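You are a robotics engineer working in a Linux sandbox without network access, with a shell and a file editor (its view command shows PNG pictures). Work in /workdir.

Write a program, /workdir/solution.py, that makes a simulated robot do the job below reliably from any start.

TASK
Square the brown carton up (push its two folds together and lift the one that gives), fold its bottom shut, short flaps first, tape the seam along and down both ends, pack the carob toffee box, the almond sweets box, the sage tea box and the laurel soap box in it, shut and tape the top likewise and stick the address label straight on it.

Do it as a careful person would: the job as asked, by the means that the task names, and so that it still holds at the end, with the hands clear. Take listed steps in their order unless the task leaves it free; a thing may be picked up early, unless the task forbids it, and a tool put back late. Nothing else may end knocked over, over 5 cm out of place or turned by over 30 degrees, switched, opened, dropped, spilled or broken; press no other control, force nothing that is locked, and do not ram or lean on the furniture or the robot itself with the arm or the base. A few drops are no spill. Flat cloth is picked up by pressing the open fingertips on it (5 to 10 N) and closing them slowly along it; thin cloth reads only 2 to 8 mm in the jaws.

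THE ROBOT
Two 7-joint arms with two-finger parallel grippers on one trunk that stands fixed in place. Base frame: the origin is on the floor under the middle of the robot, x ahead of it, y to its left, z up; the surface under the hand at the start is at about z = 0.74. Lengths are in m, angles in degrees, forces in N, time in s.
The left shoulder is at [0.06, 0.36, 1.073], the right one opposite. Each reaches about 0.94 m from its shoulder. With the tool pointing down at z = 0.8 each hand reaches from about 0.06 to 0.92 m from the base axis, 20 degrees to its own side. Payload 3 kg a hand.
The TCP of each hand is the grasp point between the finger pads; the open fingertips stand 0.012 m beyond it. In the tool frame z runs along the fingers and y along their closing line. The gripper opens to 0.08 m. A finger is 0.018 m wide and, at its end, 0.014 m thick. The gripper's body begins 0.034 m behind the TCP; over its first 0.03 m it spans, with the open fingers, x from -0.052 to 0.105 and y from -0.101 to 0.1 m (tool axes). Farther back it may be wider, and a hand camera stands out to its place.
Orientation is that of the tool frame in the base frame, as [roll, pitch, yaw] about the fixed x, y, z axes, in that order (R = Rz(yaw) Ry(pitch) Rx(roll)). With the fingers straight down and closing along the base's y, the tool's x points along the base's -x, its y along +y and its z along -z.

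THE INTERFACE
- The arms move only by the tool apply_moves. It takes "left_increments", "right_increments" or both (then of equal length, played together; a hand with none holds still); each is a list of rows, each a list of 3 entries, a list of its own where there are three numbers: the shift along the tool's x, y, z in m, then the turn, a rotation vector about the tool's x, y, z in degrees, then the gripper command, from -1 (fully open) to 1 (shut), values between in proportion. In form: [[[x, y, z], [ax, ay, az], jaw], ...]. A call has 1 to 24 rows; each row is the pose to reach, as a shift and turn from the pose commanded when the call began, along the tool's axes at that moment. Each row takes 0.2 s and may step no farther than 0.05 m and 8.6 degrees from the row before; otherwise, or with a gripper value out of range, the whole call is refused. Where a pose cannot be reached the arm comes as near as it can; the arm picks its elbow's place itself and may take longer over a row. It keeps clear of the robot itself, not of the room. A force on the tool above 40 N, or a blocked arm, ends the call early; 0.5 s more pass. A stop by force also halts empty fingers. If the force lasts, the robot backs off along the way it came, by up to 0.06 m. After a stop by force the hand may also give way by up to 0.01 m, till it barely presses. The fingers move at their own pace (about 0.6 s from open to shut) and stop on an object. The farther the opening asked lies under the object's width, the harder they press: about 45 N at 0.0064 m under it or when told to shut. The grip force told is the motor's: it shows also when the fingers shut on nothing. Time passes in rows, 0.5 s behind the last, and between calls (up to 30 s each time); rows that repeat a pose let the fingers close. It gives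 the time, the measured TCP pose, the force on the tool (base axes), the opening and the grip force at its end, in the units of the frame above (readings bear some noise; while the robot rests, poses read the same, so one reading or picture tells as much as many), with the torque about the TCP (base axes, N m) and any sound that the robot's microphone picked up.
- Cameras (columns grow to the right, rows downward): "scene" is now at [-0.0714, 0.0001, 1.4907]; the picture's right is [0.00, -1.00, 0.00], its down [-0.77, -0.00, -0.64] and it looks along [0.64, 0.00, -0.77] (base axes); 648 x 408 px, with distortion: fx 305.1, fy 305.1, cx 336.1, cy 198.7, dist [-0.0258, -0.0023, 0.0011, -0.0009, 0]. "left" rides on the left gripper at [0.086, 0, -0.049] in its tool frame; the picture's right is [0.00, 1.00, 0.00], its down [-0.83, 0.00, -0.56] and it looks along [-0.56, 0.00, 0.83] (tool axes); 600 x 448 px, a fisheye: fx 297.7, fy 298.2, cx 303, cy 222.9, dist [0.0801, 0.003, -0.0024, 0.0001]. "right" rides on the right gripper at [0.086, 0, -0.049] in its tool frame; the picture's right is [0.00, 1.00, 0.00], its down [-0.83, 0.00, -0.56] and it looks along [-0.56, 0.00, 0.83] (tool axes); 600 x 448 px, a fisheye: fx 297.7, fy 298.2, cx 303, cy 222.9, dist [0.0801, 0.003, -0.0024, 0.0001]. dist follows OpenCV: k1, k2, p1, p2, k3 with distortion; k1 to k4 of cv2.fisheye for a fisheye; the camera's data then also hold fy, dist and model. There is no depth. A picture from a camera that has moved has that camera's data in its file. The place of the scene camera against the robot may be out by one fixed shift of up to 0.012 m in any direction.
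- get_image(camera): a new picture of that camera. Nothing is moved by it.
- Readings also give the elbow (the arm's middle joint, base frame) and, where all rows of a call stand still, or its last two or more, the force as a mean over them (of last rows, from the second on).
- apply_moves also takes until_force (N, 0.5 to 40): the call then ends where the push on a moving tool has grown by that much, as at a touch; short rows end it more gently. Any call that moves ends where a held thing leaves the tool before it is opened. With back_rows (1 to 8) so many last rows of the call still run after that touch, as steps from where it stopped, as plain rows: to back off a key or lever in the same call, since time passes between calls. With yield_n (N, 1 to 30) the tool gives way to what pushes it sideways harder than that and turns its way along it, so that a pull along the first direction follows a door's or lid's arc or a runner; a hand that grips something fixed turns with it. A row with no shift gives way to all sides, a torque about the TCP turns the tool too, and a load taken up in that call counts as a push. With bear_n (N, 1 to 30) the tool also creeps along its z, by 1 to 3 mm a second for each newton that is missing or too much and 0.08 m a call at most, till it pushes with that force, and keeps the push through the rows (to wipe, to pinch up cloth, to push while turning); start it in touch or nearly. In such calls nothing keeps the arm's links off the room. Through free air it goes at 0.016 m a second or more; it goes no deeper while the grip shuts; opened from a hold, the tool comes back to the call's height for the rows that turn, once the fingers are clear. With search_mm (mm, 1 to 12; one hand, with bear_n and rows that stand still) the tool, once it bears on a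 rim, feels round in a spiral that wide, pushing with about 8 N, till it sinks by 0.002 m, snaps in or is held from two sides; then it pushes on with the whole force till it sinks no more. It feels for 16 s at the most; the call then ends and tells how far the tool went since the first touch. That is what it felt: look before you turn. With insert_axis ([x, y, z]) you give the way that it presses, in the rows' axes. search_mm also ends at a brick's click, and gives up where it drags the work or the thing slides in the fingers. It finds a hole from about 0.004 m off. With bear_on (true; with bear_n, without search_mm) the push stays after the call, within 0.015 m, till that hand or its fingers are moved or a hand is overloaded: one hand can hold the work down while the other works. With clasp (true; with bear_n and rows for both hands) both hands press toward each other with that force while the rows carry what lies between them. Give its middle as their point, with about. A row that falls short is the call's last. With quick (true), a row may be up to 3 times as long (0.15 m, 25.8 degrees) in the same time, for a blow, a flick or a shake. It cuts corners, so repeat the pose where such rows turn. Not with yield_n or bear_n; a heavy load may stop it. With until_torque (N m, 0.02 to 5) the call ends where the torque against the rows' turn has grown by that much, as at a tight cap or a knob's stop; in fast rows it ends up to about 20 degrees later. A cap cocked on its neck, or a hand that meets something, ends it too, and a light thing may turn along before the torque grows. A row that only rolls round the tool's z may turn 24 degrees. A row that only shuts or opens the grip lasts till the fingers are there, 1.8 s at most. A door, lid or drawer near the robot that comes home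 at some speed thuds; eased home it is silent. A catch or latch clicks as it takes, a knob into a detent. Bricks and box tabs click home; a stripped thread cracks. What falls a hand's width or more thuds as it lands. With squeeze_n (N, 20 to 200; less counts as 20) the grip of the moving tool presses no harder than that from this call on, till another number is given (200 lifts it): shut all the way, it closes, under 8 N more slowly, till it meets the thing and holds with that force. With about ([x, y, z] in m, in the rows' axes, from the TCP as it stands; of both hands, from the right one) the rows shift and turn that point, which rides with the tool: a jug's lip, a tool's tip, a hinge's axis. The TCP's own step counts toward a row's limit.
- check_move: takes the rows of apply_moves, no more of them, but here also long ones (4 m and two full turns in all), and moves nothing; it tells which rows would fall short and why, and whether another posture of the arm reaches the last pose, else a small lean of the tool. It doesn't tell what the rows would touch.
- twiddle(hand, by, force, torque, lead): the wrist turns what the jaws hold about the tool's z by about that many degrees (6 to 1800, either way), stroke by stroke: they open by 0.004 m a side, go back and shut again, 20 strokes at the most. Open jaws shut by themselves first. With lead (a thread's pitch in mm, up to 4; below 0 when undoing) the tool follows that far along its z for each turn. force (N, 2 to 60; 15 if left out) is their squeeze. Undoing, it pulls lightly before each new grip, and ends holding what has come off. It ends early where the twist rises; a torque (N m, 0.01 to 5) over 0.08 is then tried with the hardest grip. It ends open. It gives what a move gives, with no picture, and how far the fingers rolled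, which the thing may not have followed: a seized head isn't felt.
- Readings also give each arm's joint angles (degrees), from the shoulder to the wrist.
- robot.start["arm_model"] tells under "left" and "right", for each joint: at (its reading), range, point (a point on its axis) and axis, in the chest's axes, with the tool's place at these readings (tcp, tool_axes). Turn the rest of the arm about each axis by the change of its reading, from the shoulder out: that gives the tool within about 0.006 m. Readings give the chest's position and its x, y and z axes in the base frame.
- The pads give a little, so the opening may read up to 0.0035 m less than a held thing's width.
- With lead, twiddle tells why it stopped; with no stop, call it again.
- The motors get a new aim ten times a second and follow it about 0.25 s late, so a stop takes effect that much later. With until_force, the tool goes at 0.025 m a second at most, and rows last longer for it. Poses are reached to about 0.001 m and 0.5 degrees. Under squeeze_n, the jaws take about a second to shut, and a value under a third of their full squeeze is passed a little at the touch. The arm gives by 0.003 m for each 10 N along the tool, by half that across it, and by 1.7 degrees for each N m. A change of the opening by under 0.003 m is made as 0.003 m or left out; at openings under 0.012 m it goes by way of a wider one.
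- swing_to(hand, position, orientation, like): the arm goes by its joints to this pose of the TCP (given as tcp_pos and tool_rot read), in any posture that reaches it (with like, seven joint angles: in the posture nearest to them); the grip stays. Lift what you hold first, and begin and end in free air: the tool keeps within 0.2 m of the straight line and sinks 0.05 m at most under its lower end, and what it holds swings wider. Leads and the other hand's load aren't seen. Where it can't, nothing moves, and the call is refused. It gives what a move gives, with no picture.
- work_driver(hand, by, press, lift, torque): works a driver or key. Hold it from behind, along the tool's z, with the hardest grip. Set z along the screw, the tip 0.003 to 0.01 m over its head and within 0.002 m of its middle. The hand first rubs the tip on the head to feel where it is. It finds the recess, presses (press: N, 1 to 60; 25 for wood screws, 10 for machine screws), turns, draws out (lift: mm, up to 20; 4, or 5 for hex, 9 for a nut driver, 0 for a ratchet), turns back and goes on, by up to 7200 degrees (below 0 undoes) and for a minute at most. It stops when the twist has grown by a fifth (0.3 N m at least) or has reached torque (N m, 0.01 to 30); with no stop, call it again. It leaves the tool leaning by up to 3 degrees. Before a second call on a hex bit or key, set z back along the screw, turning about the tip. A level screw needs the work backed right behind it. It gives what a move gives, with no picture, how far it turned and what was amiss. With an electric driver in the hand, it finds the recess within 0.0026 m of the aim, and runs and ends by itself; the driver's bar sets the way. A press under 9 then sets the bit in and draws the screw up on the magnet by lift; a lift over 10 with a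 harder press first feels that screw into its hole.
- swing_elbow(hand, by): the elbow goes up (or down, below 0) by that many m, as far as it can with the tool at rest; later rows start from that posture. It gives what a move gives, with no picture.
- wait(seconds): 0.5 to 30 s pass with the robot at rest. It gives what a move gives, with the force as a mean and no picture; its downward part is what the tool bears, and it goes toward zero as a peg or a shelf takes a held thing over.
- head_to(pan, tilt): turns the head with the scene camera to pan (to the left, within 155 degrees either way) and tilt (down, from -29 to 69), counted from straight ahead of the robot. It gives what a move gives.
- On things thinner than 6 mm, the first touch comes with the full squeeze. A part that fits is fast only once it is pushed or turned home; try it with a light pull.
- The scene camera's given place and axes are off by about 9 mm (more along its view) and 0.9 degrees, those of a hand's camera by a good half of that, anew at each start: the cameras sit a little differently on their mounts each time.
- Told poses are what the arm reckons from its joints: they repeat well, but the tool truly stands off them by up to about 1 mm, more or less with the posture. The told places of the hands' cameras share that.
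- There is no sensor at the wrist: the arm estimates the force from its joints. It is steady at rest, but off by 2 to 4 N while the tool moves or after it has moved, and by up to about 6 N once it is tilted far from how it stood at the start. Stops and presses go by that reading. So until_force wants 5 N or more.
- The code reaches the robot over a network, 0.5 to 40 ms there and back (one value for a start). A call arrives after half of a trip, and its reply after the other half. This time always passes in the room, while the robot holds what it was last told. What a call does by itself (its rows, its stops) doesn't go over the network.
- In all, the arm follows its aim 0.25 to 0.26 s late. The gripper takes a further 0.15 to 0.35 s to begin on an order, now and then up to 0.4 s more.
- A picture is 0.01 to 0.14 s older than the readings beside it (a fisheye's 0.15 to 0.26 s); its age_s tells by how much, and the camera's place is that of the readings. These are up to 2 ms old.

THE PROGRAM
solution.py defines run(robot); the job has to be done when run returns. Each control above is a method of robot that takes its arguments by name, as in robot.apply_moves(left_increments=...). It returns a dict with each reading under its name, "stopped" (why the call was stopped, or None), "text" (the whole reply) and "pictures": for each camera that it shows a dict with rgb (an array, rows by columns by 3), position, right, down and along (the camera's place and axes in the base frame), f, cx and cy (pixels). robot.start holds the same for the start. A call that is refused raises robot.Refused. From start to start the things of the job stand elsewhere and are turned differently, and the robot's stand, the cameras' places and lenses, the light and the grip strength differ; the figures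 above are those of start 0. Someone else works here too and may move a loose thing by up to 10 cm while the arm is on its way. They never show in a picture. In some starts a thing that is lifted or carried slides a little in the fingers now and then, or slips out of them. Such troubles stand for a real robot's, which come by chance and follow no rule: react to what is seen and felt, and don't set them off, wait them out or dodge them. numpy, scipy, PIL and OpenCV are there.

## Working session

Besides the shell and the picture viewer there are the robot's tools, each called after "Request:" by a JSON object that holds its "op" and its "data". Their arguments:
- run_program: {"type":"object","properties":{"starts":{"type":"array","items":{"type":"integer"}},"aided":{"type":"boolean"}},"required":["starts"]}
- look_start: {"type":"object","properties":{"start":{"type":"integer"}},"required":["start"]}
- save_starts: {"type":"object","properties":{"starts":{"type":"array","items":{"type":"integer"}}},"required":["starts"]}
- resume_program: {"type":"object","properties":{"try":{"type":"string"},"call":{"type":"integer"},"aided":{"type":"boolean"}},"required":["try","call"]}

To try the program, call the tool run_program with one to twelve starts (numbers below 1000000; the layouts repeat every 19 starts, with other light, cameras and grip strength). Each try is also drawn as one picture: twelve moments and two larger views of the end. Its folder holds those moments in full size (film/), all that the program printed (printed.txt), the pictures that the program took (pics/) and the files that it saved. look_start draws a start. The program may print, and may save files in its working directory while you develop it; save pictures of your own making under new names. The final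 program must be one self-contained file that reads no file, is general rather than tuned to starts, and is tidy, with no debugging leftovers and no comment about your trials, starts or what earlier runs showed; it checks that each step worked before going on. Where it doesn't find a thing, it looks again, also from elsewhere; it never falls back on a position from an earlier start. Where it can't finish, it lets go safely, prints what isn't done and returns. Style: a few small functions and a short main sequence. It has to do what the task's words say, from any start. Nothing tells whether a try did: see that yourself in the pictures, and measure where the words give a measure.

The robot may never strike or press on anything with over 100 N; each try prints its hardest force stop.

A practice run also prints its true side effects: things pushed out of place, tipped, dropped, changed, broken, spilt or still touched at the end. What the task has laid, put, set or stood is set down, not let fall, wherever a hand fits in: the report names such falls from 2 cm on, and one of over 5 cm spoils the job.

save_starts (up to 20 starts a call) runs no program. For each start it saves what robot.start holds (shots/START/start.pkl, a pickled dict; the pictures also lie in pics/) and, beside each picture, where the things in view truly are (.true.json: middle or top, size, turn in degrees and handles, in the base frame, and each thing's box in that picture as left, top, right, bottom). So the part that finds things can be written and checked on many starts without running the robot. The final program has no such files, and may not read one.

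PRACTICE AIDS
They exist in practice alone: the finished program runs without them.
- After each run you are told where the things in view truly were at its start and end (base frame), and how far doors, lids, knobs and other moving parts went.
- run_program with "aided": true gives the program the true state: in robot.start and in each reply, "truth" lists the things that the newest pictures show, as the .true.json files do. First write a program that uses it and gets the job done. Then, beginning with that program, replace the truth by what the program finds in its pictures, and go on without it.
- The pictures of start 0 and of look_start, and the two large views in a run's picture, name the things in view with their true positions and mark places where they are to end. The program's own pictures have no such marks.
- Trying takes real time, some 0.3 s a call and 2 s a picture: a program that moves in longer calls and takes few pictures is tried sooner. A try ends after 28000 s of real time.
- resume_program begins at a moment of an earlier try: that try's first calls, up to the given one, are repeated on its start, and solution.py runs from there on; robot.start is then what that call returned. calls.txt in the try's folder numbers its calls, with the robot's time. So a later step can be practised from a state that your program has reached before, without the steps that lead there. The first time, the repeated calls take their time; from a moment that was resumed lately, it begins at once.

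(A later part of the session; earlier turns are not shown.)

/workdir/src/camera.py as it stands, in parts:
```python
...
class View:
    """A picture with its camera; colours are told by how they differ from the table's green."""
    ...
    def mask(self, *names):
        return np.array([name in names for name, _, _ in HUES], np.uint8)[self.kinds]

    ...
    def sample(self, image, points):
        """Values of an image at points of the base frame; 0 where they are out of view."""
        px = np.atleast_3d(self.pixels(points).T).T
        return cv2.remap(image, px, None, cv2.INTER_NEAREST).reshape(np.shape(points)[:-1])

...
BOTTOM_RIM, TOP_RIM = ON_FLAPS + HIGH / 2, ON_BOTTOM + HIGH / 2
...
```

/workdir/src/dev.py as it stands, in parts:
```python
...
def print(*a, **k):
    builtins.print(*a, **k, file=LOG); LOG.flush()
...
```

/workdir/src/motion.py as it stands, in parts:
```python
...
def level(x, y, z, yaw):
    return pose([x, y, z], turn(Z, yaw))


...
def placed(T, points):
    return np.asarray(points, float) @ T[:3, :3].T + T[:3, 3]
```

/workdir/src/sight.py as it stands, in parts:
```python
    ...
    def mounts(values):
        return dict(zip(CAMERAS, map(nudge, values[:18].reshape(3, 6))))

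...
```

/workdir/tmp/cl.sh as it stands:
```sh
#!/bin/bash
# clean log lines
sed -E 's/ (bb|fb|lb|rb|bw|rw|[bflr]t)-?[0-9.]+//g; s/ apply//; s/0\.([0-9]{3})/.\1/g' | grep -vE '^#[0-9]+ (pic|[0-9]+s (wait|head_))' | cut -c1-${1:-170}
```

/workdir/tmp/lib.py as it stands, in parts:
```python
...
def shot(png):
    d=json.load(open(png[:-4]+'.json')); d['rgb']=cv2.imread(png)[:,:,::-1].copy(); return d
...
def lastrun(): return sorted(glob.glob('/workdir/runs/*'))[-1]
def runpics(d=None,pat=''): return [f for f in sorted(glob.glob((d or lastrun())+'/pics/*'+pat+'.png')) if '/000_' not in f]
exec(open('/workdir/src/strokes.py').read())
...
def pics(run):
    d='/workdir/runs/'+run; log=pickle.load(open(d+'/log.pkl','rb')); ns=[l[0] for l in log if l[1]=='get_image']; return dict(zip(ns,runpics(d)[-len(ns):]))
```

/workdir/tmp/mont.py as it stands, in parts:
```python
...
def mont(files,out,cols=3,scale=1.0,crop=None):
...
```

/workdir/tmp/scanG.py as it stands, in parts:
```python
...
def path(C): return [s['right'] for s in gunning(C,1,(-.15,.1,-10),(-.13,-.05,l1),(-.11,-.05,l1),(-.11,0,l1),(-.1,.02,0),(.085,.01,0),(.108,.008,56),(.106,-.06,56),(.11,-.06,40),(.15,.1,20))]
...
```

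```bash
cd /workdir && grep -B6 "FAILED the tape does not hold" runs/085_start39/log.txt | head -7 | cut -c1-160; grep -B6 "FAILED the tape does not hold" runs/085_start44/log.txt | head -7| cut -c1-160; ls runs/085_start39/pics | wc -l; ls runs/085_start39/pics | tail -5; cat tmp/mont.py; grep -n "def pics" -A6 tmp/lib.py; grep -n "def restore" -A12 tmp/lib.py
```

```text
#387 610s apply R[0.320 -0.364 1.179] F[-1.2 -0.3 -6.7] w22 bb90.3 bw92.5 fb90.3 lb90.0 lt0.0 lw87.5 rb90.0 rw87.5
#388 612s apply L[0.483 -0.191 1.042] F[0.7 0.1 -1.5] w70 bb90.3 bw92.5 fb90.3 lb90.0 lt0.0 lw87.5 rb90.0 rw87.5
#389 613s wait L[0.483 -0.191 1.041] F[0.6 0.0 -1.4] w70 R[0.320 -0.364 1.178] F[-0.6 -0.8 -6.5] w22 bb90.3 bw92.5 fb90.3 lb90.0 lt0.0 lw87.5 rb90.0 rw87.5
#390 pic left bb90.3 bw92.5 fb90.3 lb90.0 lt0.0 lw87.5 rb90.0 rw87.5
#391 pic scene bb90.3 bw92.5 fb90.3 lb90.0 lt0.0 lw87.5 rb90.0 rw87.5
  look bottom (0.435,-0.236,-133) [87 58 87 46 86] sh0.96 err[-4 2] yaw-0.2 tilt90 bb90 fb90 lb90 lw88 rb90 1s
  FAILED the tape does not hold the flaps down run:1910 insist:1442 tape:1731 ['3.52 l0r0'] [0.8, 1.0, 0.91, 0.96]
#284 449s apply R[0.328 -0.331 1.177] F[0.1 -2.1 -4.4] w22 bb90.3 bt1.2 bw92.5 fb90.3 lb90.0 lw87.5 rb90.0 rw87.5
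#285 452s apply L[0.532 -0.208 1.042] F[-0.4 0.0 -0.8] w70 bb90.3 bt1.1 bw92.5 fb90.3 lb90.0 lw87.5 rb90.0 rw87.5
#286 453s wait L[0.532 -0.208 1.042] F[-0.6 0.1 -0.7] w70 R[0.329 -0.331 1.177] F[0.5 -1.8 -3.9] w22 bb90.3 bt1.1 bw92.5 fb90.3 lb90.0 lw87.5 rb90.0 rw87.5
#287 pic left bb90.3 bw92.5 fb90.3 lb90.0 lt0.0 lw87.5 rb90.0 rw87.5
#288 pic scene bb90.3 bw92.5 fb90.3 lb90.0 lt0.0 lw87.5 rb90.0 rw87.5
  look bottom (0.476,-0.237,-148) [89 61 86 44 86] sh0.91 err[-5 1] yaw-0.9 tilt90 bb90 fb90 lb90 lw88 rb90 1s
  FAILED the tape does not hold the flaps down run:1910 insist:1442 tape:1731 ['3.56 r0l0'] [0.81, 0.97, 0.84, 0.91]
264
694_left.png
695_right.json
695_right.png
696_scene.json
696_scene.png
import sys,cv2,numpy as np
def mont(files,out,cols=3,scale=1.0,crop=None):
    ims=[cv2.imread(f) for f in files]
    if crop: ims=[i[crop[1]:crop[3],crop[0]:crop[2]] for i in ims]
    ims=[cv2.resize(i,None,fx=scale,fy=scale,interpolation=cv2.INTER_AREA if scale<1 else cv2.INTER_CUBIC) for i in ims]
    H=max(i.shape[0] for i in ims);W=max(i.shape[1] for i in ims)
    o=np.zeros((H*((len(ims)+cols-1)//cols),W*min(cols,len(ims)),3),np.uint8)
    for k,(i,f) in enumerate(zip(ims,files)):
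        i=i.copy();cv2.putText(i,f.split('/')[-1][:-4],(4,14),0,.45,(0,0,255),1)
        o[k//cols*H:k//cols*H+i.shape[0],k%cols*W:k%cols*W+i.shape[1]]=i
    cv2.imwrite(out,o)
if __name__=='__main__':
    mont(sys.argv[3:],'/workdir/tmp/a.jpg',int(sys.argv[1]),float(sys.argv[2]))
99:def pics(run):
100-    d='/workdir/runs/'+run; log=pickle.load(open(d+'/log.pkl','rb')); ns=[l[0] for l in log if l[1]=='get_image']; return dict(zip(ns,runpics(d)[-len(ns):]))
86:def restore(run,k,call=None):
87-    st=pickle.load(open(f'/workdir/runs/{run}/state{k:02d}.pkl','rb')); log=pickle.load(open(f'/workdir/runs/{run}/log.pkl','rb'))
88-    o=[l for l in log if l[0]<=(call or st['call']) and 't' in l[2]][-1][2]
89-    class D:
90-        start=st['first']
91-        def wait(s,**k): return dict(o)
92-    a=Arms(D()); a.blocks=st['blocks']; return a,st['scene']
93-def blame(a,steps,touched=('carton',)):
94-    for name,bl in a.blocks.items():
95-        if name not in touched:
96-            c=float(clearance(swept(steps),bl))
97-            if c<.03: print('  near',name,round(c,3))
98-    print('  duo',duo(a,steps,blocks_without(a,*touched)))
```

```bash
cd /workdir && cat > tmp/v1.py <<'EOF'
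exec(open('tmp/lib.py').read()); sys.path.insert(0,'tmp'); from mont import mont
a=pics('085_start39'); b=pics('085_start44')
mont([a[390],a[391],b[287],b[288]],'tmp/a.jpg',2,1.0)
EOF
python3 tmp/v1.py
```

```text
(no output)
```

View /workdir/tmp/a.jpg

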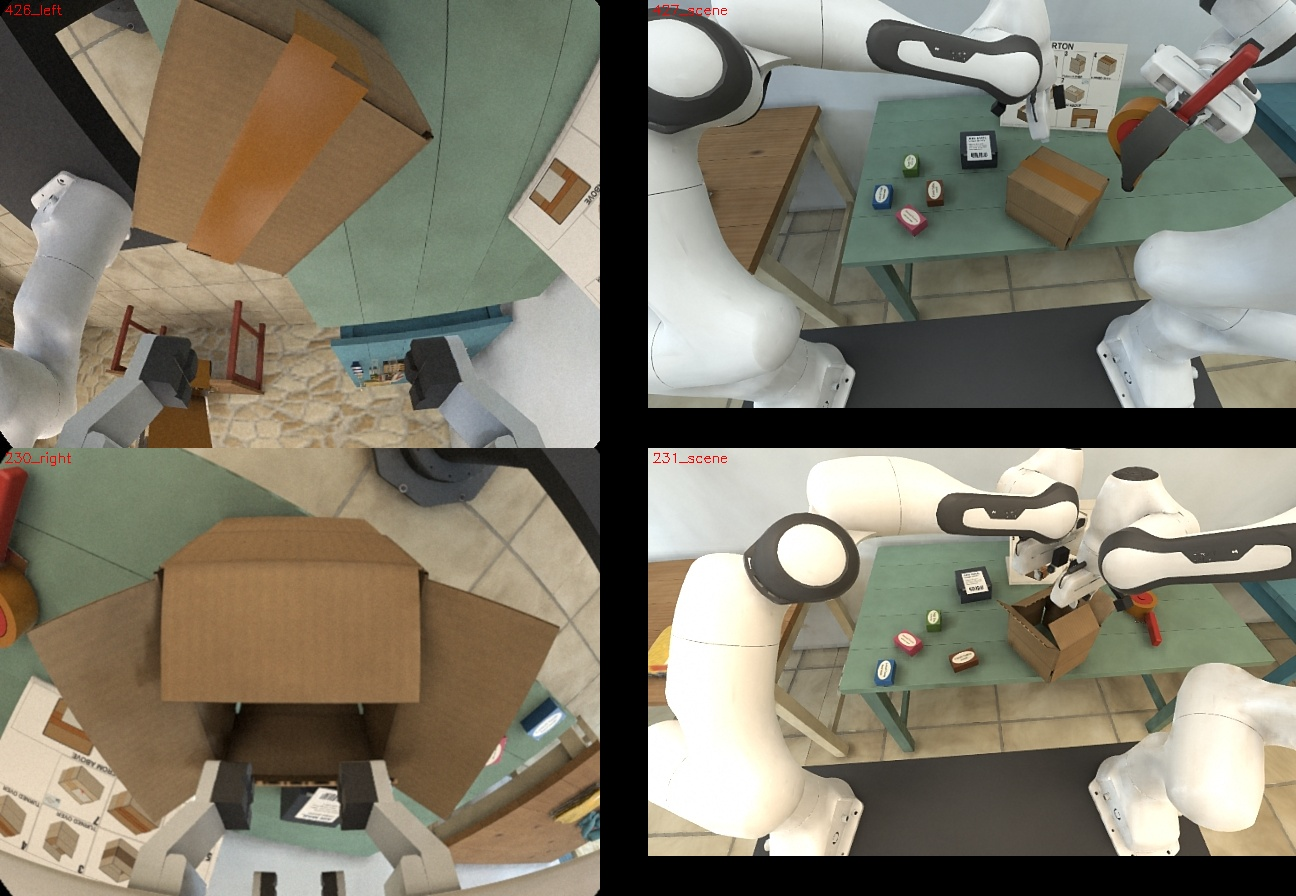

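```bash
cd /workdir && cat runs/085_start44/pics/231_scene.json | head -c 700; echo; ls runs/085_start44/pics/*.png | wc -l; grep -c "get_image" runs/085_start44/calls.txt; sed -n '285,290p' runs/085_start44/calls.txt | cut -c1-150; ls runs/085_start44/pics/*.png | sed 's/.*\///' | tr '\n' ' ' | head -c 900
```

```text
{"position": [-0.0741, -0.008, 1.4878], "right": [-0.0878, -0.9961, 0.0], "down": [-0.786, 0.0692, -0.6144], "along": [0.612, -0.0539, -0.789], "f": 281.5, "cx": 336.1, "cy": 198.7, "fy": 281.5, "dist": [-0.0258, -0.0023, 0.0011, -0.0009, 0], "model": "radial", "age_s": 0.032}
193
190
285 451.6 s apply_moves
286 452.7 s wait
287 452.7 s get_image
288 452.8 s get_image
289 454.6 s apply_moves
290 455.7 s apply_moves
000_left.png 000_right.png 000_scene.png 008_scene.png 009_scene.png 012_left.png 016_left.png 019_left.png 023_left.png 027_left.png 034_right.png 038_right.png 041_right.png 045_right.png 049_right.png 058_scene.png 068_left.png 087_left.png 091_left.png 1026_left.png 1027_scene.png 1041_right.png 1046_right.png 1052_right.png 1055_right.png 1061_right.png 1062_left.png 1063_scene.png 108_left.png 1114_left.png 1115_scene.png 1116_left.png 1117_right.png 1118_scene.png 113_left.png 114_right.png 115_scene.png 126_left.png 127_right.png 128_scene.png 133_left.png 134_right.png 135_scene.png 146_left.png 147_right.png 148_scene.png 155_left.png 156_right.png 157_scene.png 169_left.png 170_right.png 171_scene.png 177_left.png 178_right.png 179_scene.png 188_left.png 189_right.png 190_scene.png 194_left.png 195_right.png 196_scene.png 200_left.png 201_right.png 202_scene.png 208_left.png 2
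```

```bash
cd /workdir && sed -i "s|def runpics(d=None,pat=''): return \[f for f in sorted(glob.glob((d or lastrun())+'/pics/\*'+pat+'.png')) if|def runpics(d=None,pat=''): return [f for f in sorted(glob.glob((d or lastrun())+'/pics/*'+pat+'.png'),key=lambda f:int(f.split('/')[-1].split('_')[0])) if|" tmp/lib.py && cat > tmp/v2.py <<'EOF'
exec(open('tmp/lib.py').read()); import re
def redness(v,P):
    rgb=np.log(v.sample(v.rgb[...,0].copy(),P)+8),np.log(v.sample(v.rgb[...,1].copy(),P)+8),np.log(v.sample(v.rgb[...,2].copy(),P)+8)
    return rgb[0]-rgb[2]-(v.green[0]-v.green[2])
for run in sorted(glob.glob('runs/08[015]_start*')):
    L=open(run+'/log.txt').read().split('\n'); P=pics(run[5:]); step=None
    try: mounts=pickle.load(open(run+'/state01.pkl','rb'))['scene']['mounts']
    except Exception: continue
    for i,l in enumerate(L):
        if l.startswith('STEP'): step=l.split()[2]
        if l.startswith('  look') and step=='tape':
            m=re.match(r'  look (\w+) \(([-.\d]+),([-.\d]+),([-\d]+)\)',l); C=level(float(m[2]),float(m[3]),BOTTOM_RIM if m[1]=='bottom' else TOP_RIM,float(m[4]))
            after=L[i+1].startswith(('STEP','  FAILED the tape'))
            out=[]
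            for j in (i-2,i-1):
                mm=re.match(r'#(\d+) pic (\w+)',L[j])
                if not mm: continue
                v=View(shot(P[int(mm[1])]),mm[2],mounts[mm[2]])
                pts=placed(C,[[[s,n,.002] for n in (-.015,-.008,.008,.015)] for s in np.linspace(-.085,.085,12)])
                side=placed(C,[[[s,n,.002] for n in (-.055,-.045,.045,.055)] for s in np.linspace(-.085,.085,12)])
                o=v.sample(v.mask('orange'),pts); os_=v.sample(v.mask('orange'),side)
                out.append('%s or%.2f side%.2f red %.2f/%.2f'%(mm[2][0],o.mean(),os_.mean(),np.median(redness(v,pts)),np.median(redness(v,side))))
            tr=re.findall(r'[bf][bt]\d+',l.split('tilt')[1])
            if after or os.environ.get('B'): print(run[5:],m[1][0],'A' if after else 'b',*out,*tr)
EOF
OMP_NUM_THREADS=1 python3 tmp/v2.py
```

```text
080_start1 b A l or0.25 side0.00 red 0.80/0.55 s or0.90 side0.00 red 1.05/0.55 bb90 fb90
080_start1 t A l or0.12 side0.00 red 0.75/0.55 s or0.94 side0.00 red 1.07/0.55 bb90 bt90 fb90 ft90
080_start11 b A l or0.38 side0.00 red 0.88/0.51 s or0.85 side0.00 red 1.09/0.55 bb90 fb90
080_start11 t A l or0.42 side0.00 red 0.85/0.49 s or0.85 side0.00 red 1.11/0.55 bb90 bt90 fb90 ft90
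080_start12 b A l or0.46 side0.00 red 0.93/0.52 s or0.98 side0.00 red 1.06/0.54 bb90 fb90
080_start12 t A l or0.48 side0.00 red 0.95/0.53 s or1.00 side0.00 red 1.09/0.55 bb90 bt90 fb90 ft90
080_start15 b A l or0.35 side0.00 red 0.87/0.54 s or1.00 side0.00 red 1.11/0.58 bb90 fb90
080_start15 t A l or0.44 side0.00 red 0.91/0.54 s or1.00 side0.00 red 1.10/0.58 bb90 bt90 fb90 ft90
080_start16 b A l or0.35 side0.00 red 0.83/0.55 s or0.98 side0.00 red 1.07/0.56 bb90 fb90
080_start16 t A l or0.35 side0.00 red 0.86/0.56 s or1.00 side0.00 red 1.11/0.58 bb90 bt90 fb90 ft90
080_start17 b A l or0.52 side0.00 red 0.98/0.50 s or0.90 side0.00 red 1.03/0.53 bb90 fb90
080_start18 b A l or0.46 side0.00 red 0.92/0.52 s or1.00 side0.00 red 1.10/0.52 bb90 fb90
080_start18 t A l or0.33 side0.00 red 0.87/0.50 s or1.00 side0.00 red 1.12/0.52 bb90 bt90 fb90 ft90
080_start6 b A l or0.17 side0.00 red 0.72/0.51 s or1.00 side0.00 red 1.09/0.58 bb90 fb90
080_start6 t A l or0.02 side0.00 red 0.69/0.51 s or1.00 side0.00 red 1.07/0.56 bb90 bt90 fb90 ft90Traceback (most recent call last):
  File "/workdir/tmp/v2.py", line 6, in <module>
    L=open(run+'/log.txt').read().split('\n'); P=pics(run[5:]); step=None
                                                 ~~~~^^^^^^^^^
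  File "<string>", line 100, in pics
FileNotFoundError: [Errno 2] No such file or directory: '/workdir/runs/080_start8/log.pkl'
```

```bash
cd /workdir && sed -i "s|^    L=open(run+'/log.txt')|    if not os.path.exists(run+'/log.pkl'): continue\n    L=open(run+'/log.txt')|; s|runs/08\[015\]_start|runs/08[15]_start|" tmp/v2.py && B=1 OMP_NUM_THREADS=1 python3 tmp/v2.py | awk '{print $1,$2,$3,$(NF>14?10:4)}' >/dev/null; B=1 OMP_NUM_THREADS=1 python3 tmp/v2.py | sed 's/ l or[0-9.]* side[0-9.]* red [-0-9./]*//; s/_start/ /; s/ side0.00//' | awk '{printf "%s%s", $0, (NR%2?" | ":"\n")}'
```

```text
081 14 b b s or0.00 red 0.42/0.44 bb49 fb42 | 081 14 b A s or1.00 red 1.08/0.49 bb90 fb90
081 14 t b s or0.00 red 0.42/0.27 bb90 bt47 fb90 ft40 | 081 14 t A s or0.98 red 1.11/0.52 bb90 bt90 fb90 ft90
081 19 b b s or0.00 red 0.48/0.49 bb49 fb42 | 081 19 b A s or1.00 red 1.05/0.56 bb90 fb90
081 19 t b s or0.00 red 0.49/0.51 bb90 bt46 fb90 ft40 | 081 19 t A s or1.00 red 1.08/0.56 bb90 bt90 fb90 ft90
081 21 b b s or0.00 red 0.39/0.41 bb49 fb42 | 081 21 b A s or1.00 red 1.12/0.55 bb90 fb90
081 21 t b s or0.00 red 0.37/0.40 bb90 bt46 fb90 ft40 | 081 21 t A s or1.00 red 1.15/0.56 bb90 bt90 fb90 ft90
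081 23 b b s or0.00 red 0.52/0.53 bb49 fb42 | 081 23 b A s or0.94 red 1.04/0.56 bb90 fb90
081 23 t b s or0.00 red 0.51/0.52 bb90 bt47 fb90 ft41 | 081 23 t A s or0.94 red 1.06/0.56 bb90 bt90 fb90 ft90
081 24 b b s or0.00 red 0.54/0.53 bb49 fb42 | 081 24 b A s or0.98 red 1.07/0.56 bb90 fb90
081 24 t b s or0.00 red 0.52/0.54 bb90 bt47 fb90 ft39 | 081 24 t b s or0.40 red 0.56/0.55 bb90 bt90 fb90 ft90
081 24 t b s or0.40 red 0.56/0.54 bb90 bt90 fb90 ft90 | 081 24 t A s or1.00 red 1.12/0.57 bb90 bt90 fb90 ft90
081 26 b b s or0.00 red 0.56/0.56 bb49 fb42 | 081 26 b A s or1.00 red 1.11/0.58 bb90 fb90
081 26 t b s or0.00 red 0.55/0.56 bb90 bt47 fb90 ft40 | 081 26 t A s or1.00 red 1.13/0.58 bb90 bt90 fb90 ft90
081 29 b b s or0.00 red 0.45/0.45 bb49 fb42 | 081 29 b A s or0.96 red 1.07/0.55 bb90 fb90
081 29 t b s or0.00 red 0.45/0.45 bb90 bt46 fb90 ft40 | 081 29 t A s or0.98 red 1.11/0.58 bb90 bt90 fb90 ft90
081 3 b b s or0.00 red 0.42/0.43 bb49 fb42 | 081 3 b A s or1.00 red 1.08/0.54 bb90 fb90
081 3 t b s or0.00 red 0.42/0.43 bb90 bt47 fb90 ft39 | 081 3 t A s or1.00 red 1.09/0.54 bb90 bt90 fb90 ft90
081 31 b b s or0.00 red 0.51/0.53 bb49 fb42 | 081 31 b A s or1.00 red 1.08/0.57 bb90 fb90
081 31 t b s or0.00 red 0.50/0.51 bb90 bt48 fb90 ft39 | 081 31 t A s or1.00 red 1.10/0.56 bb90 bt90 fb90 ft90
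081 32 b b s or0.00 red 0.42/0.43 bb50 fb42 | 081 32 b A s or1.00 red 1.07/0.53 bb90 fb90
081 32 t b s or0.00 red 0.43/0.43 bb90 bt47 fb90 ft41 | 081 32 t b s or0.00 red 0.43/0.44 bb90 bt50 fb90 ft51
081 36 b b s or0.00 red 0.50/0.51 bb49 fb42 | 081 36 b A s or0.94 red 1.03/0.55 bb90 fb90
081 36 t b s or0.00 red 0.48/0.50 bb90 bt48 fb90 ft39 | 081 36 t A s or1.00 red 1.05/0.57 bb90 bt90 fb90 ft90
081 8 b b s or0.00 red 0.45/0.47 bb50 fb42 | 081 8 b A s or0.96 red 1.06/0.57 bb90 fb90
081 8 t b s or0.00 red 0.45/0.46 bb90 bt46 fb90 ft39 | 081 8 t A s or1.00 red 1.12/0.58 bb90 bt90 fb90 ft90
085 38 b b s or0.00 red 0.46/0.49 bb49 fb42 | 085 38 b A s or0.96 red 1.04/0.55 bb90 fb90
085 38 t b s or0.00 red 0.45/0.47 bb90 bt46 fb90 ft40 | 085 38 t A s or1.00 red 1.08/0.57 bb90 bt90 fb90 ft90
085 38 t b s or1.00 red 1.15/0.53 bb90 bt90 fb90 ft90 | 085 38 t A s or1.00 red 1.08/0.56 bb90 bt90 fb90 ft90
085 39 b b s or0.00 red 0.44/0.46 bb49 fb42 | 085 39 b A s or1.00 red 1.05/0.53 bb90 fb90
085 39 b b s or1.00 red 1.06/0.51 bb90 fb90 | 085 39 b A s or0.96 red 1.05/0.53 bb90 fb90
085 39 b b s or1.00 red 1.06/0.51 bb90 fb90 | 085 39 b A s or0.98 red 1.06/0.53 bb90 fb90
085 39 b b s or0.98 red 1.06/0.51 bb90 fb90 | 085 39 b A s or0.94 red 1.05/0.52 bb90 fb90
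085 40 b b s or0.00 red 0.49/0.51 bb49 fb42 | 085 40 b A s or1.00 red 1.06/0.56 bb90 fb90
085 40 t b s or0.00 red 0.48/0.50 bb90 bt46 fb90 ft40 | 085 40 t A s or1.00 red 1.06/0.56 bb90 bt90 fb90 ft90
085 42 b b s or0.00 red 0.45/0.44 bb50 fb42 | 085 42 b A s or0.92 red 1.04/0.53 bb90 fb90
085 43 b b s or0.00 red 0.36/0.38 bb49 fb42 | 085 43 b A s or0.98 red 1.10/0.52 bb90 fb90
085 43 t b s or0.00 red 0.37/0.37 bb90 bt47 fb90 ft40 | 085 43 t A s or1.00 red 1.13/0.53 bb90 bt90 fb90 ft90
085 44 b b s or0.00 red 0.44/0.48 bb49 fb42 | 085 44 b A s or1.00 red 1.10/0.58 bb90 fb90
085 44 b b s or1.00 red 1.13/0.50 bb90 fb90 | 085 44 b A s or0.98 red 1.08/0.53 bb90 fb90
085 44 b b s or1.00 red 1.13/0.50 bb90 fb90 | 085 44 b A s or1.00 red 1.08/0.53 bb90 fb90
085 44 b b s or1.00 red 1.13/0.50 bb90 fb90 | 085 44 b A s or1.00 red 1.09/0.53 bb90 fb90
085 44 t b s or0.00 red 0.43/0.46 bb90 bt46 fb90 ft39 | 085 44 t A s or0.98 red 1.09/0.56 bb90 bt90 fb90 ft90
085 44 t b s or1.00 red 1.17/0.52 bb90 bt90 fb90 ft90 | 085 44 t A s or1.00 red 1.11/0.56 bb90 bt90 fb90 ft90
085 44 t b s or1.00 red 1.16/0.56 bb90 bt90 fb90 ft90 | 085 44 t b s or1.00 red 1.16/0.51 bb90 bt90 fb90 ft90
085 44 t A s or0.96 red 1.11/0.57 bb90 bt90 fb90 ft90 | 085 44 t b s or1.00 red 1.16/0.51 bb90 bt90 fb90 ft90
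085 44 t A s or0.98 red 1.11/0.57 bb90 bt90 fb90 ft90 | 085 45 b b s or0.00 red 0.42/0.43 bb49 fb42
085 45 b A s or1.00 red 1.10/0.54 bb90 fb90 | 085 45 t b s or0.00 red 0.44/0.46 bb90 bt47 fb90 ft41
085 45 t A s or1.00 red 1.11/0.54 bb90 bt90 fb90 ft90 | 085 46 b b s or0.00 red 0.51/0.52 bb49 fb42
085 46 b A s or1.00 red 1.10/0.56 bb90 fb90 | 085 46 t b s or0.00 red 0.51/0.53 bb90 bt47 fb90 ft39
085 46 t A s or1.00 red 1.10/0.57 bb90 bt90 fb90 ft90 | 085 47 b b s or0.00 red 0.51/0.52 bb49 fb42
085 47 b A s or1.00 red 1.07/0.57 bb90 fb90 | 085 47 t b s or0.00 red 0.51/0.52 bb90 bt46 fb90 ft41
085 47 t A s or1.00 red 1.09/0.58 bb90 bt90 fb90 ft90 | 085 48 b b s or0.00 red 0.49/0.53 bb48 fb42
085 48 b A s or0.73 red 1.03/0.56 bb90 fb90 | 085 48 t b s or0.00 red 0.49/0.50 bb90 bt47 fb90 ft40
085 48 t A s or0.88 red 1.05/0.56 bb90 bt90 fb90 ft90 | 085 49 b b s or0.00 red 0.55/0.56 bb49 fb42
085 49 b A s or0.98 red 1.06/0.55 bb90 fb90 | 085 49 t b s or0.00 red 0.54/0.54 bb90 bt47 fb90 ft40
085 49 t b s or1.00 red 1.16/0.55 bb90 bt90 fb90 ft90 | 085 49 t A s or0.98 red 1.05/0.55 bb90 bt90 fb90 ft90
```

```bash
cd /workdir && sed -n '/STEP 7/,$p' runs/085_start41/log.txt | sh tmp/cl.sh 170 | head -90
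```

```text
STEP 7 tape call 290 t 483.9
#291 489s R[.484 -.579 .943] F[-0.7 0.2 1.9] w60
  ready 0 / 1 3.54 r0l0 0s
  note tape g (.442,-.554,11) err[-2 2] 0.7
#294 491s R[.410 -.576 .863] F[0.6 1.0 1.6] w60
#295 492s R[.411 -.577 .823] F[0.2 0.9 1.1] w60
#296 495s R[.410 -.577 .773] F[0.6 -0.4 1.2] w60
#297 497s R[.425 -.575 .773] F[0.2 0.6 0.2] w30
#298 498s R[.425 -.575 .773] F[-0.6 -0.5 0.9] w22
  grip [40 43 52 69] true [-27 18 7] ry6
#300 500s R[.425 -.574 .813] F[0.5 0.9 -3.8] w22
#301 502s R[.425 -.574 .970] F[1.1 -0.2 -3.7] w22
  grip [39 43 52 72] true [-27 17 7] ry6
#303 507s R[.426 -.574 1.203] F[0.2 0.5 -3.7] w22
#304 510s swing R[.602 -.101 1.202] F[-0.4 1.9 -3.2] w22
#305 511s R[.608 -.102 1.174] F[1.0 1.1 -2.0] w22
  enter right True dq [-1  0  1  0  0  0  0] [  1  27   5  84  70 117  64]
#306 514s L[.412 -.249 1.043] F[-1.1 -1.2 0.1] w70
  ready 0 / 1 3.29 r2l0 1s
  grip [39 43 53 85] true [-26 17 7] ry6
  FAILED the tape gun has slid in the hand tape:1722 at_carton:1393 approach:1387 <lambda>:1393 look_at_grip:1370 [] [0.95, 0.96, 0.99, 0.83]
the tape gun has slid in the hand
#309 516s L[.412 -.249 1.042] F[-1.7 -1.5 1.8] w70 lw87.6
#310 517s R[.608 -.101 1.174] F[1.0 1.1 -2.4] w22 lw87.6
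#312 519s R[.601 -.102 1.203] F[0.6 1.8 -3.0] w22 lw87.6
#313 523s swing R[.421 -.575 1.202] F[1.2 1.3 -3.0] w22 lw87.6
#314 526s R[.423 -.576 .970] F[2.6 -0.3 -2.2] w22 lw87.6
  enter right True dq [ 1  0 -1  0 -1  0  0] [-33 -28   0 128   4  75 -44]
  ready 0 / 1 3.33 r2l0 0s
#316 530s R[.421 -.575 .811] F[1.0 0.4 -2.3] w22 lw87.6
#317 533s R[.421 -.574 .774] F[1.1 1.1 0.4] w22 lw87.6
#318 535s R[.421 -.574 .774] F[0.6 0.9 2.5] w50 lw87.6
#319 537s R[.421 -.574 .821] F[1.1 0.5 0.1] w50 lw87.6
#320 538s R[.421 -.574 .900] F[1.0 0.6 0.3] w50 lw87.6
  note tape g (.443,-.550,11) err[-3 2] 0.8
#323 544s L[.520 .400 1.138] F[0.1 -0.6 3.0] w70
#324 547s R[.520 -.399 1.137] F[-0.2 0.2 1.1] w50
  WITHDRAW [] [0.96, 0.99, 0.83]
  LET GO done
#325 549s R[.481 -.560 .943] F[0.5 -0.1 1.8] w60
  ready 0 / 1 3.64 r0l0 0s
  note tape g (.443,-.550,11) err[-3 2] 1.2
#328 551s R[.412 -.574 .863] F[0.5 0.7 2.1] w60
#329 552s R[.412 -.575 .823] F[1.7 1.2 1.7] w60
#330 555s R[.412 -.575 .773] F[-0.1 0.4 0.0] w60
#331 557s R[.427 -.571 .773] F[0.3 1.3 0.4] w30
#332 558s R[.427 -.572 .773] F[0.4 0.6 0.7] w22
  grip [39 42 51 67] true [-27 17 7] ry6
#334 560s R[.427 -.572 .812] F[0.1 1.2 -3.7] w22
#335 563s R[.427 -.571 .970] F[0.3 1.4 -3.5] w22
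  grip [39 42 51 73] true [-26 17 7] ry6
#337 569s R[.468 -.460 1.203] F[0.4 1.9 -2.0] w22
#338 574s R[.590 -.128 1.202] F[1.4 1.7 -2.4] w22
#339 576s R[.606 -.100 1.172] F[-0.1 2.1 -1.3] w22
#340 581s L[.463 .054 1.086] F[-2.0 -0.1 2.6] w70
#341 586s L[.412 -.249 1.042] F[-0.7 -0.7 -0.6] w70
  ready 0 / 1 3.52 r1l0 1s
  grip [38 43 52 79] true [-27 17 8] ry7
  FAILED the tape gun has slid in the hand tape:1722 at_carton:1393 approach:1387 <lambda>:1393 look_at_grip:1370 [] [0.95, 0.96, 0.99, 0.83]
the tape gun has slid in the hand
#344 588s L[.412 -.249 1.041] F[-0.6 -0.1 0.0] w70 lw87.6
#345 589s R[.606 -.100 1.172] F[0.6 1.6 -2.3] w22 lw87.6
#347 591s R[.600 -.100 1.203] F[1.4 2.5 -2.8] w22 lw87.6
#348 595s swing R[.421 -.576 1.203] F[0.3 0.9 -2.7] w22 lw87.6
#349 599s R[.422 -.574 .970] F[-0.2 -0.1 -2.4] w22 lw87.6
  enter right True dq [0 0 0 0 0 0 0] [-46 -29  10 128  10  76 -49]
  ready 0 / 1 3.32 r2l0 0s
#351 603s R[.420 -.575 .812] F[-0.1 0.5 -3.2] w22 lw87.6
#352 606s R[.421 -.576 .773] F[1.5 0.4 0.2] w22 lw87.6
#353 607s R[.421 -.575 .772] F[0.2 -0.2 1.4] w50 lw87.6
#354 608s R[.421 -.575 .822] F[0.2 0.8 0.8] w50 lw87.6
#355 610s R[.421 -.575 .900] F[-0.3 0.8 -0.4] w50 lw87.6
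  note tape g (.442,-.550,10) err[-3 2] 0.4
#358 616s L[.521 .398 1.140] F[-2.4 -2.3 2.7] w70
#359 619s R[.520 -.400 1.138] F[1.0 0.1 0.2] w50
  WITHDRAW [] [0.96, 0.99, 0.83]
  LET GO done
#360 621s R[.480 -.560 .943] F[1.3 0.8 0.4] w60
  ready 0 / 1 3.62 r0l0 0s
  note tape g (.443,-.550,11) err[-2 2] 0.9
#363 624s R[.411 -.574 .864] F[0.3 1.7 0.4] w60
#364 625s R[.412 -.574 .824] F[-0.4 0.0 1.9] w60
#365 627s R[.411 -.575 .774] F[-0.2 1.9 1.6] w60
#366 630s R[.426 -.572 .774] F[0.2 1.1 0.9] w30
#367 631s R[.426 -.572 .774] F[0.4 0.9 0.9] w22
  grip [40 43 52 69] true [-27 17 7] ry6
#369 632s R[.426 -.572 .814] F[1.0 0.7 -2.5] w22
#370 635s R[.427 -.571 .971] F[0.3 0.9 -4.1] w22
  grip [41 44 53 74] true [-26 18 8] ry6
#372 641s R[.468 -.461 1.203] F[-0.2 0.1 -2.6] w22
```

View /workdir/runs/085_start41/film.png

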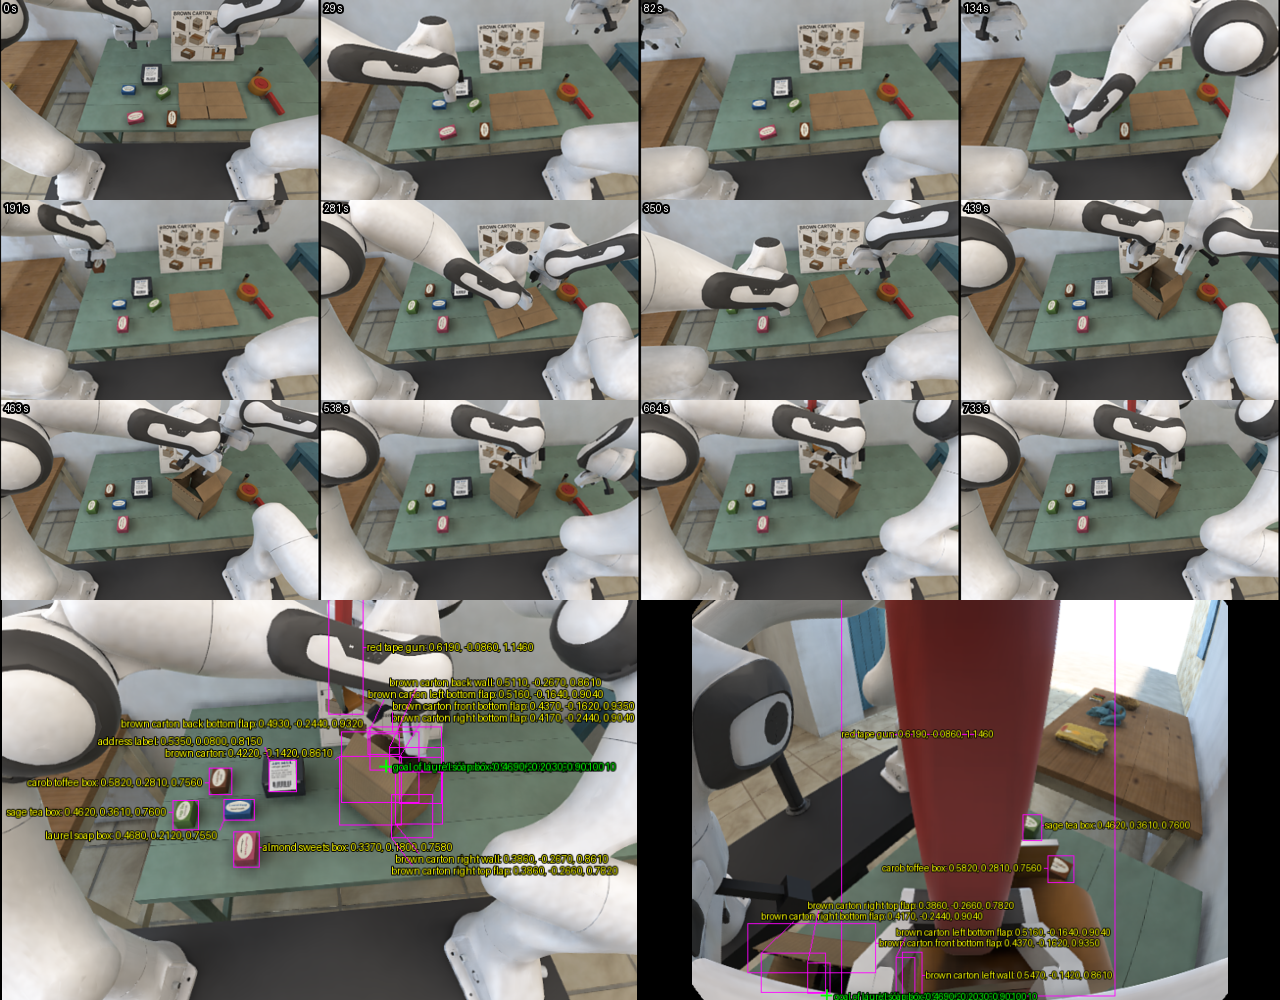

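```bash
cd /workdir && cat > tmp/v3.py <<'EOF'
import glob,re,numpy as np
rows=[]
for run in sorted(glob.glob('runs/08[2-9]_start*')):
    L=open(run+'/log.txt').read().split('\n'); ref=None
    for i,l in enumerate(L):
        m=re.match(r'  grip \[([-\d ]+)\] true (?:\[([-\d ]+)\] ry(-?\d+))?',l)
        if not m: continue
        d=np.array(m[1].split(),float); t=np.array(m[2].split()+[m[3]],float) if m[2] else np.full(4,np.nan)
        z=[x for x in L[i-3:i] if ' R[' in x]
        low=z and float(z[-1].split('R[')[1].split()[2][:5])<.79
        if low: ref=(d,t); continue
        if ref is None: continue
        rows.append((run[5:],d,d-ref[0],t-ref[1],ref[0]))
for r in rows:
    if (np.abs(r[2])>.04*r[4]+1).any() or np.abs(r[3]).max()>2: print(r[0],r[4].astype(int),r[2].astype(int),r[3])
print(len(rows))
EOF
python3 tmp/v3.py; sed -n '/STEP 11/,$p' runs/085_start42/log.txt | sh tmp/cl.sh 190 | head -120
```

```text
084_start32 [20 23 28 37] [-1 -2 -2 -2] [0. 1. 1. 1.]
084_start32 [20 23 28 37] [-1 -2 -2 -1] [0. 1. 0. 1.]
085_start41 [40 43 52 69] [-1  0  1 16] [ 1. -1.  0.  0.]
085_start41 [39 42 51 67] [0 0 0 6] [1. 0. 0. 0.]
085_start41 [39 42 51 67] [-1  1  1 12] [0. 0. 1. 1.]
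085_start41 [40 43 52 69] [1 1 1 5] [1. 1. 1. 0.]
085_start41 [40 43 52 69] [-1  0  1 14] [1. 1. 1. 0.]
085_start41 [40 43 52 70] [0 1 0 4] [0. 0. 1. 0.]
085_start41 [40 43 52 70] [-1  0  1 11] [ 0. -1.  1.  0.]
085_start42 [32 35 43 56] [-3 -2 -2  0] [0. 2. 1. 2.]
085_start43 [35 40 49 66] [0 0 0 5] [-1.  0. -1.  0.]
085_start43 [36 41 50 67] [0 0 0 5] [0. 0. 0. 0.]
085_start46 [33 38 46 62] [-4 -4 -3 -2] [0. 1. 1. 2.]
085_start46 [33 38 46 62] [-3 -3 -3 -2] [-1.  1.  2.  2.]
085_start47 [26 29 35 48] [-3 -2 -2 -3] [0. 1. 1. 2.]
085_start47 [26 29 35 48] [-3 -2 -2 -3] [1. 0. 0. 1.]
75
STEP 11 pack call 372 t 575.1
#373 580s L[.520 .401 1.137] F[-0.9 -1.0 0.1] w12 lw87.5
#374 582s R[.521 -.400 1.137] F[-0.2 0.3 0.0] w12 lw87.5
  WITHDRAW ['3.48 l0r0'] [0.98, 0.99, 0.67]
#375 584s L[.520 .401 1.136] F[-0.4 -0.9 -0.3] w12 lw87.5
#376 585s R[.521 -.400 1.137] F[-1.2 -0.4 -0.6] w12 lw87.5
  WITHDRAW ['3.48 l0r0', '-3.15 r2l0', '-0.65 l0r0'] [0.98, 0.99, 0.67]
#377 586s L[.520 .401 1.136] F[-0.1 -1.0 -0.2] w12 lw87.5
#378 588s R[.521 -.400 1.137] F[-1.0 -0.5 -0.6] w78 lw87.5
  WITHDRAW ['3.48 l0r0', '-3.15 r2l0', '-0.65 l0r0', '3.58 l0r0', '3.58 l0r0', '-0.35 l0r0', '-0.65 l0r0'] [0.98, 0.99, 0.67]
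#379 590s L[.469 .340 1.155] F[0.2 0.0 -0.8] w12 lw87.5
#380 591s R[.470 -.340 1.158] F[0.0 0.3 -1.8] w78 lw87.5
  WITHDRAW ['-3.15 r2l0', '-0.65 l0r0', '3.58 l0r0', '3.58 l0r0', '-0.35 l0r0', '-0.65 l0r0', '-0.30 l0r0', '-0.60 l0r0'] [0.98, 0.99, 0.67]
#381 593s L[.520 .281 1.196] F[-2.0 -1.4 -0.7] w12 lw87.5
#382 594s R[.520 -.279 1.197] F[0.3 0.0 -1.4] w78 lw87.5
  WITHDRAW ['3.58 l0r0', '3.58 l0r0', '-0.35 l0r0', '-0.65 l0r0', '-0.30 l0r0', '-0.60 l0r0', '-0.12 l0r0', '-0.42 l0r0'] [0.98, 0.99, 0.67]
#383 596s L[.470 .221 1.256] F[0.4 -0.8 -1.8] w12 lw87.5
#384 597s R[.470 -.220 1.257] F[0.2 0.2 -1.3] w78
  WITHDRAW ['-0.35 l0r0', '-0.65 l0r0', '-0.30 l0r0', '-0.60 l0r0', '-0.12 l0r0', '-0.42 l0r0', '-0.16 l0r0', '-0.35 l0r0'] [0.98, 0.99, 0.67]
  FAILED the arms find no way to their next place pack_box:1752 take_box:1485 at_thing:1397 approach:1386 ready:368 ['-0.12 l0r0', '-0.42 l0r0', '-0.16 l0r0', '-0.35 l0r0'] [0.52, 0.98, 0.99
the arms find no way to their next place
#385 598s L[.470 .221 1.257] F[0.5 -0.5 -0.7] w30
#386 600s R[.471 -.220 1.257] F[-1.5 0.4 -0.3] w78
#388 603s R[.520 -.399 1.257] F[0.3 0.2 -0.2] w78
#389 606s L[.519 .400 1.256] F[0.9 -2.4 0.3] w30
  WITHDRAW ['-0.35 l0r0', '-0.65 l0r0', '-0.30 l0r0', '-0.60 l0r0', '-0.12 l0r0', '-0.42 l0r0', '-0.16 l0r0', '-0.35 l0r0'] [0.98, 0.99, 0.67]
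  LET GO done
#390 608s L[.519 .400 1.256] F[0.8 -2.8 0.6] w30
#391 609s R[.521 -.400 1.257] F[0.0 -0.5 -1.1] w78
  WITHDRAW ['-0.30 l0r0', '-0.60 l0r0', '-0.12 l0r0', '-0.42 l0r0', '-0.16 l0r0', '-0.35 l0r0', '-3.15 r2l0', '-0.52 r2l0'] [0.98, 0.99, 0.67]
#392 611s L[.519 .400 1.256] F[0.9 -2.8 0.6] w30
#393 612s R[.521 -.400 1.257] F[-0.1 -0.6 -1.2] w78
  WITHDRAW ['-0.16 l0r0', '-0.35 l0r0', '-3.15 r2l0', '-0.52 r2l0', '3.59 l0r0', '3.59 l0r0', '-0.22 l0r0', '-0.52 l0r1'] [0.98, 0.99, 0.67]
#394 613s L[.470 .340 1.275] F[-0.1 0.0 -0.6] w30
#395 615s R[.470 -.341 1.277] F[-0.5 -1.8 -0.5] w78
  WITHDRAW ['-3.15 r2l0', '-0.52 r2l0', '3.59 l0r0', '3.59 l0r0', '-0.22 l0r0', '-0.52 l0r1', '-0.17 l0r0', '-0.47 l0r1'] [0.98, 0.99, 0.67]
#396 616s L[.520 .280 1.316] F[-1.0 -0.9 0.6] w30
#397 618s R[.520 -.280 1.317] F[-0.3 -1.0 -1.7] w78 
  WITHDRAW ['3.59 l0r0', '3.59 l0r0', '-0.22 l0r0', '-0.52 l0r1', '-0.17 l0r0', '-0.47 l0r1', '-0.01 l0r0', '-0.37 l0r0'] [0.98, 0.99, 0.67]
#398 619s R[.520 -.279 1.317] F[0.0 -1.0 -1.0] w78 
#399 623s swing R[.290 .270 1.137] F[-0.7 -1.3 0.4] w78 
#400 625s R[.292 .280 .862] F[0.1 -0.3 -0.5] w78
  enter right True dq [ 1 -2 -2  0  2 -1 -1] [ 21  41  73  78 -39  88 -75]
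  ready 1 / 2 2.56 r2l0 1s
  note carob  (.294,.278,166) err[-2 0] 0.0
#403 627s R[.294 .278 .863] F[0.5 -0.7 -0.5] w78
#404 628s R[.293 .278 .823] F[0.4 -0.6 0.2] w78
#405 631s R[.294 .278 .773] F[1.0 0.3 -0.6] w78
#406 632s R[.294 .278 .773] F[1.2 0.1 -0.6] w49
#407 634s R[.293 .277 .813] F[-0.6 -0.2 -2.2] w49
#408 636s R[.293 .277 .971] F[0.8 -1.7 -1.6] w49
#409 639s R[.421 -.189 .969] F[0.0 -0.6 -2.8] w49 lw87.5
  ready 0 / 1 3.53 r0l0 0s
  look top (.453,-.161,-141) [ 92 -44   1 -47  -2] sh0.89 err[-1 3] yaw-1.6 tilt90 lw88 1s
#414 643s R[.420 -.188 .839] F[1.0 0.0 -0.7] w49 lw87.5
#415 645s R[.420 -.187 .806] F[-1.6 -1.1 16.1] w49 lw87.5
#416 648s R[.421 -.187 .810] F[-0.5 -0.9 2.8] w62 lw87.5
#417 649s R[.420 -.189 .850] F[-0.1 0.0 -0.6] w62 lw87.5
#418 651s R[.419 -.189 .970] F[0.7 0.3 -2.1] w62 lw87.5
#420 657s R[.442 .298 .866] F[-0.1 -0.4 -0.9] w78
  ready 0 / 1 3.04 l0r0 0s
  note almond (.441,.299,180) err[-2 0] -0.2
#423 659s R[.439 .301 .866] F[-0.4 -1.0 -1.0] w78
#424 660s R[.439 .301 .827] F[0.1 0.9 0.2] w78
#425 663s R[.439 .300 .777] F[0.7 -0.7 1.8] w78
#426 665s R[.439 .300 .777] F[0.6 -0.8 1.9] w51
#427 667s R[.440 .300 .817] F[1.2 -1.3 -0.5] w51
#428 668s R[.440 .301 .970] F[-0.1 -1.3 -1.5] w51
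#429 672s R[.419 -.186 .971] F[0.3 0.9 -2.0] w51 lw87.5
  ready 0 / 1 3.52 l0r0 0s
  look top (.453,-.162,-141) [ 92 -45   1 -46  -1] sh0.85 err[-3 3] yaw-1.3 tilt90 lw88 1s
#434 675s R[.420 -.190 .858] F[-0.2 -0.7 -1.4] w51 lw87.5
#435 678s R[.420 -.190 .818] F[0.8 -1.9 -2.0] w51 lw87.5
#436 679s R[.420 -.190 .818] F[-0.1 -1.0 -0.3] w62 lw87.5
#437 680s R[.420 -.190 .868] F[1.5 -0.4 0.1] w62 lw87.5
#438 682s R[.419 -.190 .970] F[0.4 -0.7 -1.3] w62 lw87.5
#440 688s R[.619 -.059 .871] F[0.8 -0.2 0.3] w78
  ready 0 / 2 3.44 l0r1 0s
  note sage t (.618,-.059,180) err[-2 1] -0.5
#443 690s R[.617 -.059 .871] F[1.2 -0.1 -0.7] w78
#444 691s R[.617 -.059 .830] F[1.1 -0.6 -0.7] w78
#445 694s R[.617 -.059 .781] F[-0.2 -0.6 -0.9] w78
#446 696s R[.617 -.059 .781] F[0.5 -0.9 -0.7] w46
#447 697s R[.617 -.059 .821] F[-0.4 0.2 -1.6] w46
#448 699s R[.617 -.059 .970] F[0.8 -0.3 -1.4] w46
#449 701s R[.582 -.080 .970] F[0.7 -1.3 -1.1] w23 heard: thud stopped in row 5 (right hand): the held thing left the tool; the commanded pose is now the measured one
  FAILED a move was stopped (stopped in row 5 (right hand): the held thing left the tool; the commanded pose is now the measured one) approach:1386 ready:364 <genexpr>:364 enter:389 play:313
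a move was stopped (stopped in row 5 (right hand): the held thing left the tool; the commanded pose is now the measured one)
#450 702s L[.520 .280 1.316] F[-0.3 -3.5 0.1] w30
#451 704s R[.582 -.080 1.049] F[0.2 -1.2 -2.6] w0
#453 707s R[.582 -.081 1.137] F[1.3 -1.3 0.1] w0
#454 710s swing R[.618 -.059 1.136] F[-0.3 -0.3 -0.8] w0
#455 712s R[.617 -.060 .970] F[1.3 -0.2 0.1] w0
  enter right True dq [-3 -1  4  0 -1  0  1] [  56   15  -32   91    8   76 -156]
  ready 0 / 2 3.21 r2l0 0s
#457 715s R[.617 -.059 .820] F[0.1 -0.4 -0.1] w0
#458 718s R[.618 -.058 .792] F[-0.3 -0.8 0.9] w0 stopped in row 11 (right hand): the force on the tool changed by as much as was asked; the commanded pose now lies on the row's li
#459 719s R[.617 -.059 .792] F[1.8 -0.4 1.9] w78
#460 720s R[.617 -.059 .842] F[0.0 0.4 -0.2] w79
#461 722s R[.617 -.059 .899] F[0.3 -0.7 -0.7] w79
  note sage t (.589,-.110,147) err[-2 -1] 0.0
#464 726s R[.521 -.400 1.138] F[1.2 -0.2 -0.2] w79 lw87.5
#465 728s L[.519 .400 1.316] F[-0.6 -2.3 -0.4] w30 lw87.5
  WITHDRAW [] [0.67, 0.89, 0.85]
  LET GO done
#466 733s L[.590 -.110 .880] F[0.7 -3.2 -0.9] w12
  ready 2 / 8 3.42 l0r0 1s
  note sage t (.592,-.109,147) err[1 0] 0.1
#469 735s L[.592 -.109 .880] F[0.0 -2.0 -1.1] w12
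#470 737s L[.595 -.113 .858] F[0.2 -1.3 4.4] w12 stopped in row 8 (left hand): the force on the tool passed its limit at 51 N (the readings are from after the stop); the commanded
  FAILED a move was stopped (stopped in row 8 (left hand): the force on the tool passed its limit at 51 N (the readings are from after the stop); the commanded insist:1442 pack_box:1752 take
a move was stopped (stopped in row 8 (left hand): the force on the tool passed its limit at 51 N (the readings are from after the stop); the commanded pose is now the measured one)
#471 740s L[.595 -.112 .966] F[-1.7 -3.9 -1.1] w30
#472 741s R[.521 -.400 1.138] F[0.8 -1.0 -0.6] w79
#474 746s L[.519 .400 1.137] F[0.4 -1.9 0.2] w30 lw87.5
#475 747s R[.521 -.400 1.138] F[-0.3 -0.6 -0.3] w79 lw87.5
  WITHDRAW ['3.43 l0r0'] [0.67, 0.89, 0.85]
  LET GO done
#476 752s L[.591 -.110 .880] F[1.0 -0.6 0.8] w12
  ready 2 / 8 3.42 l0r0 1s
```

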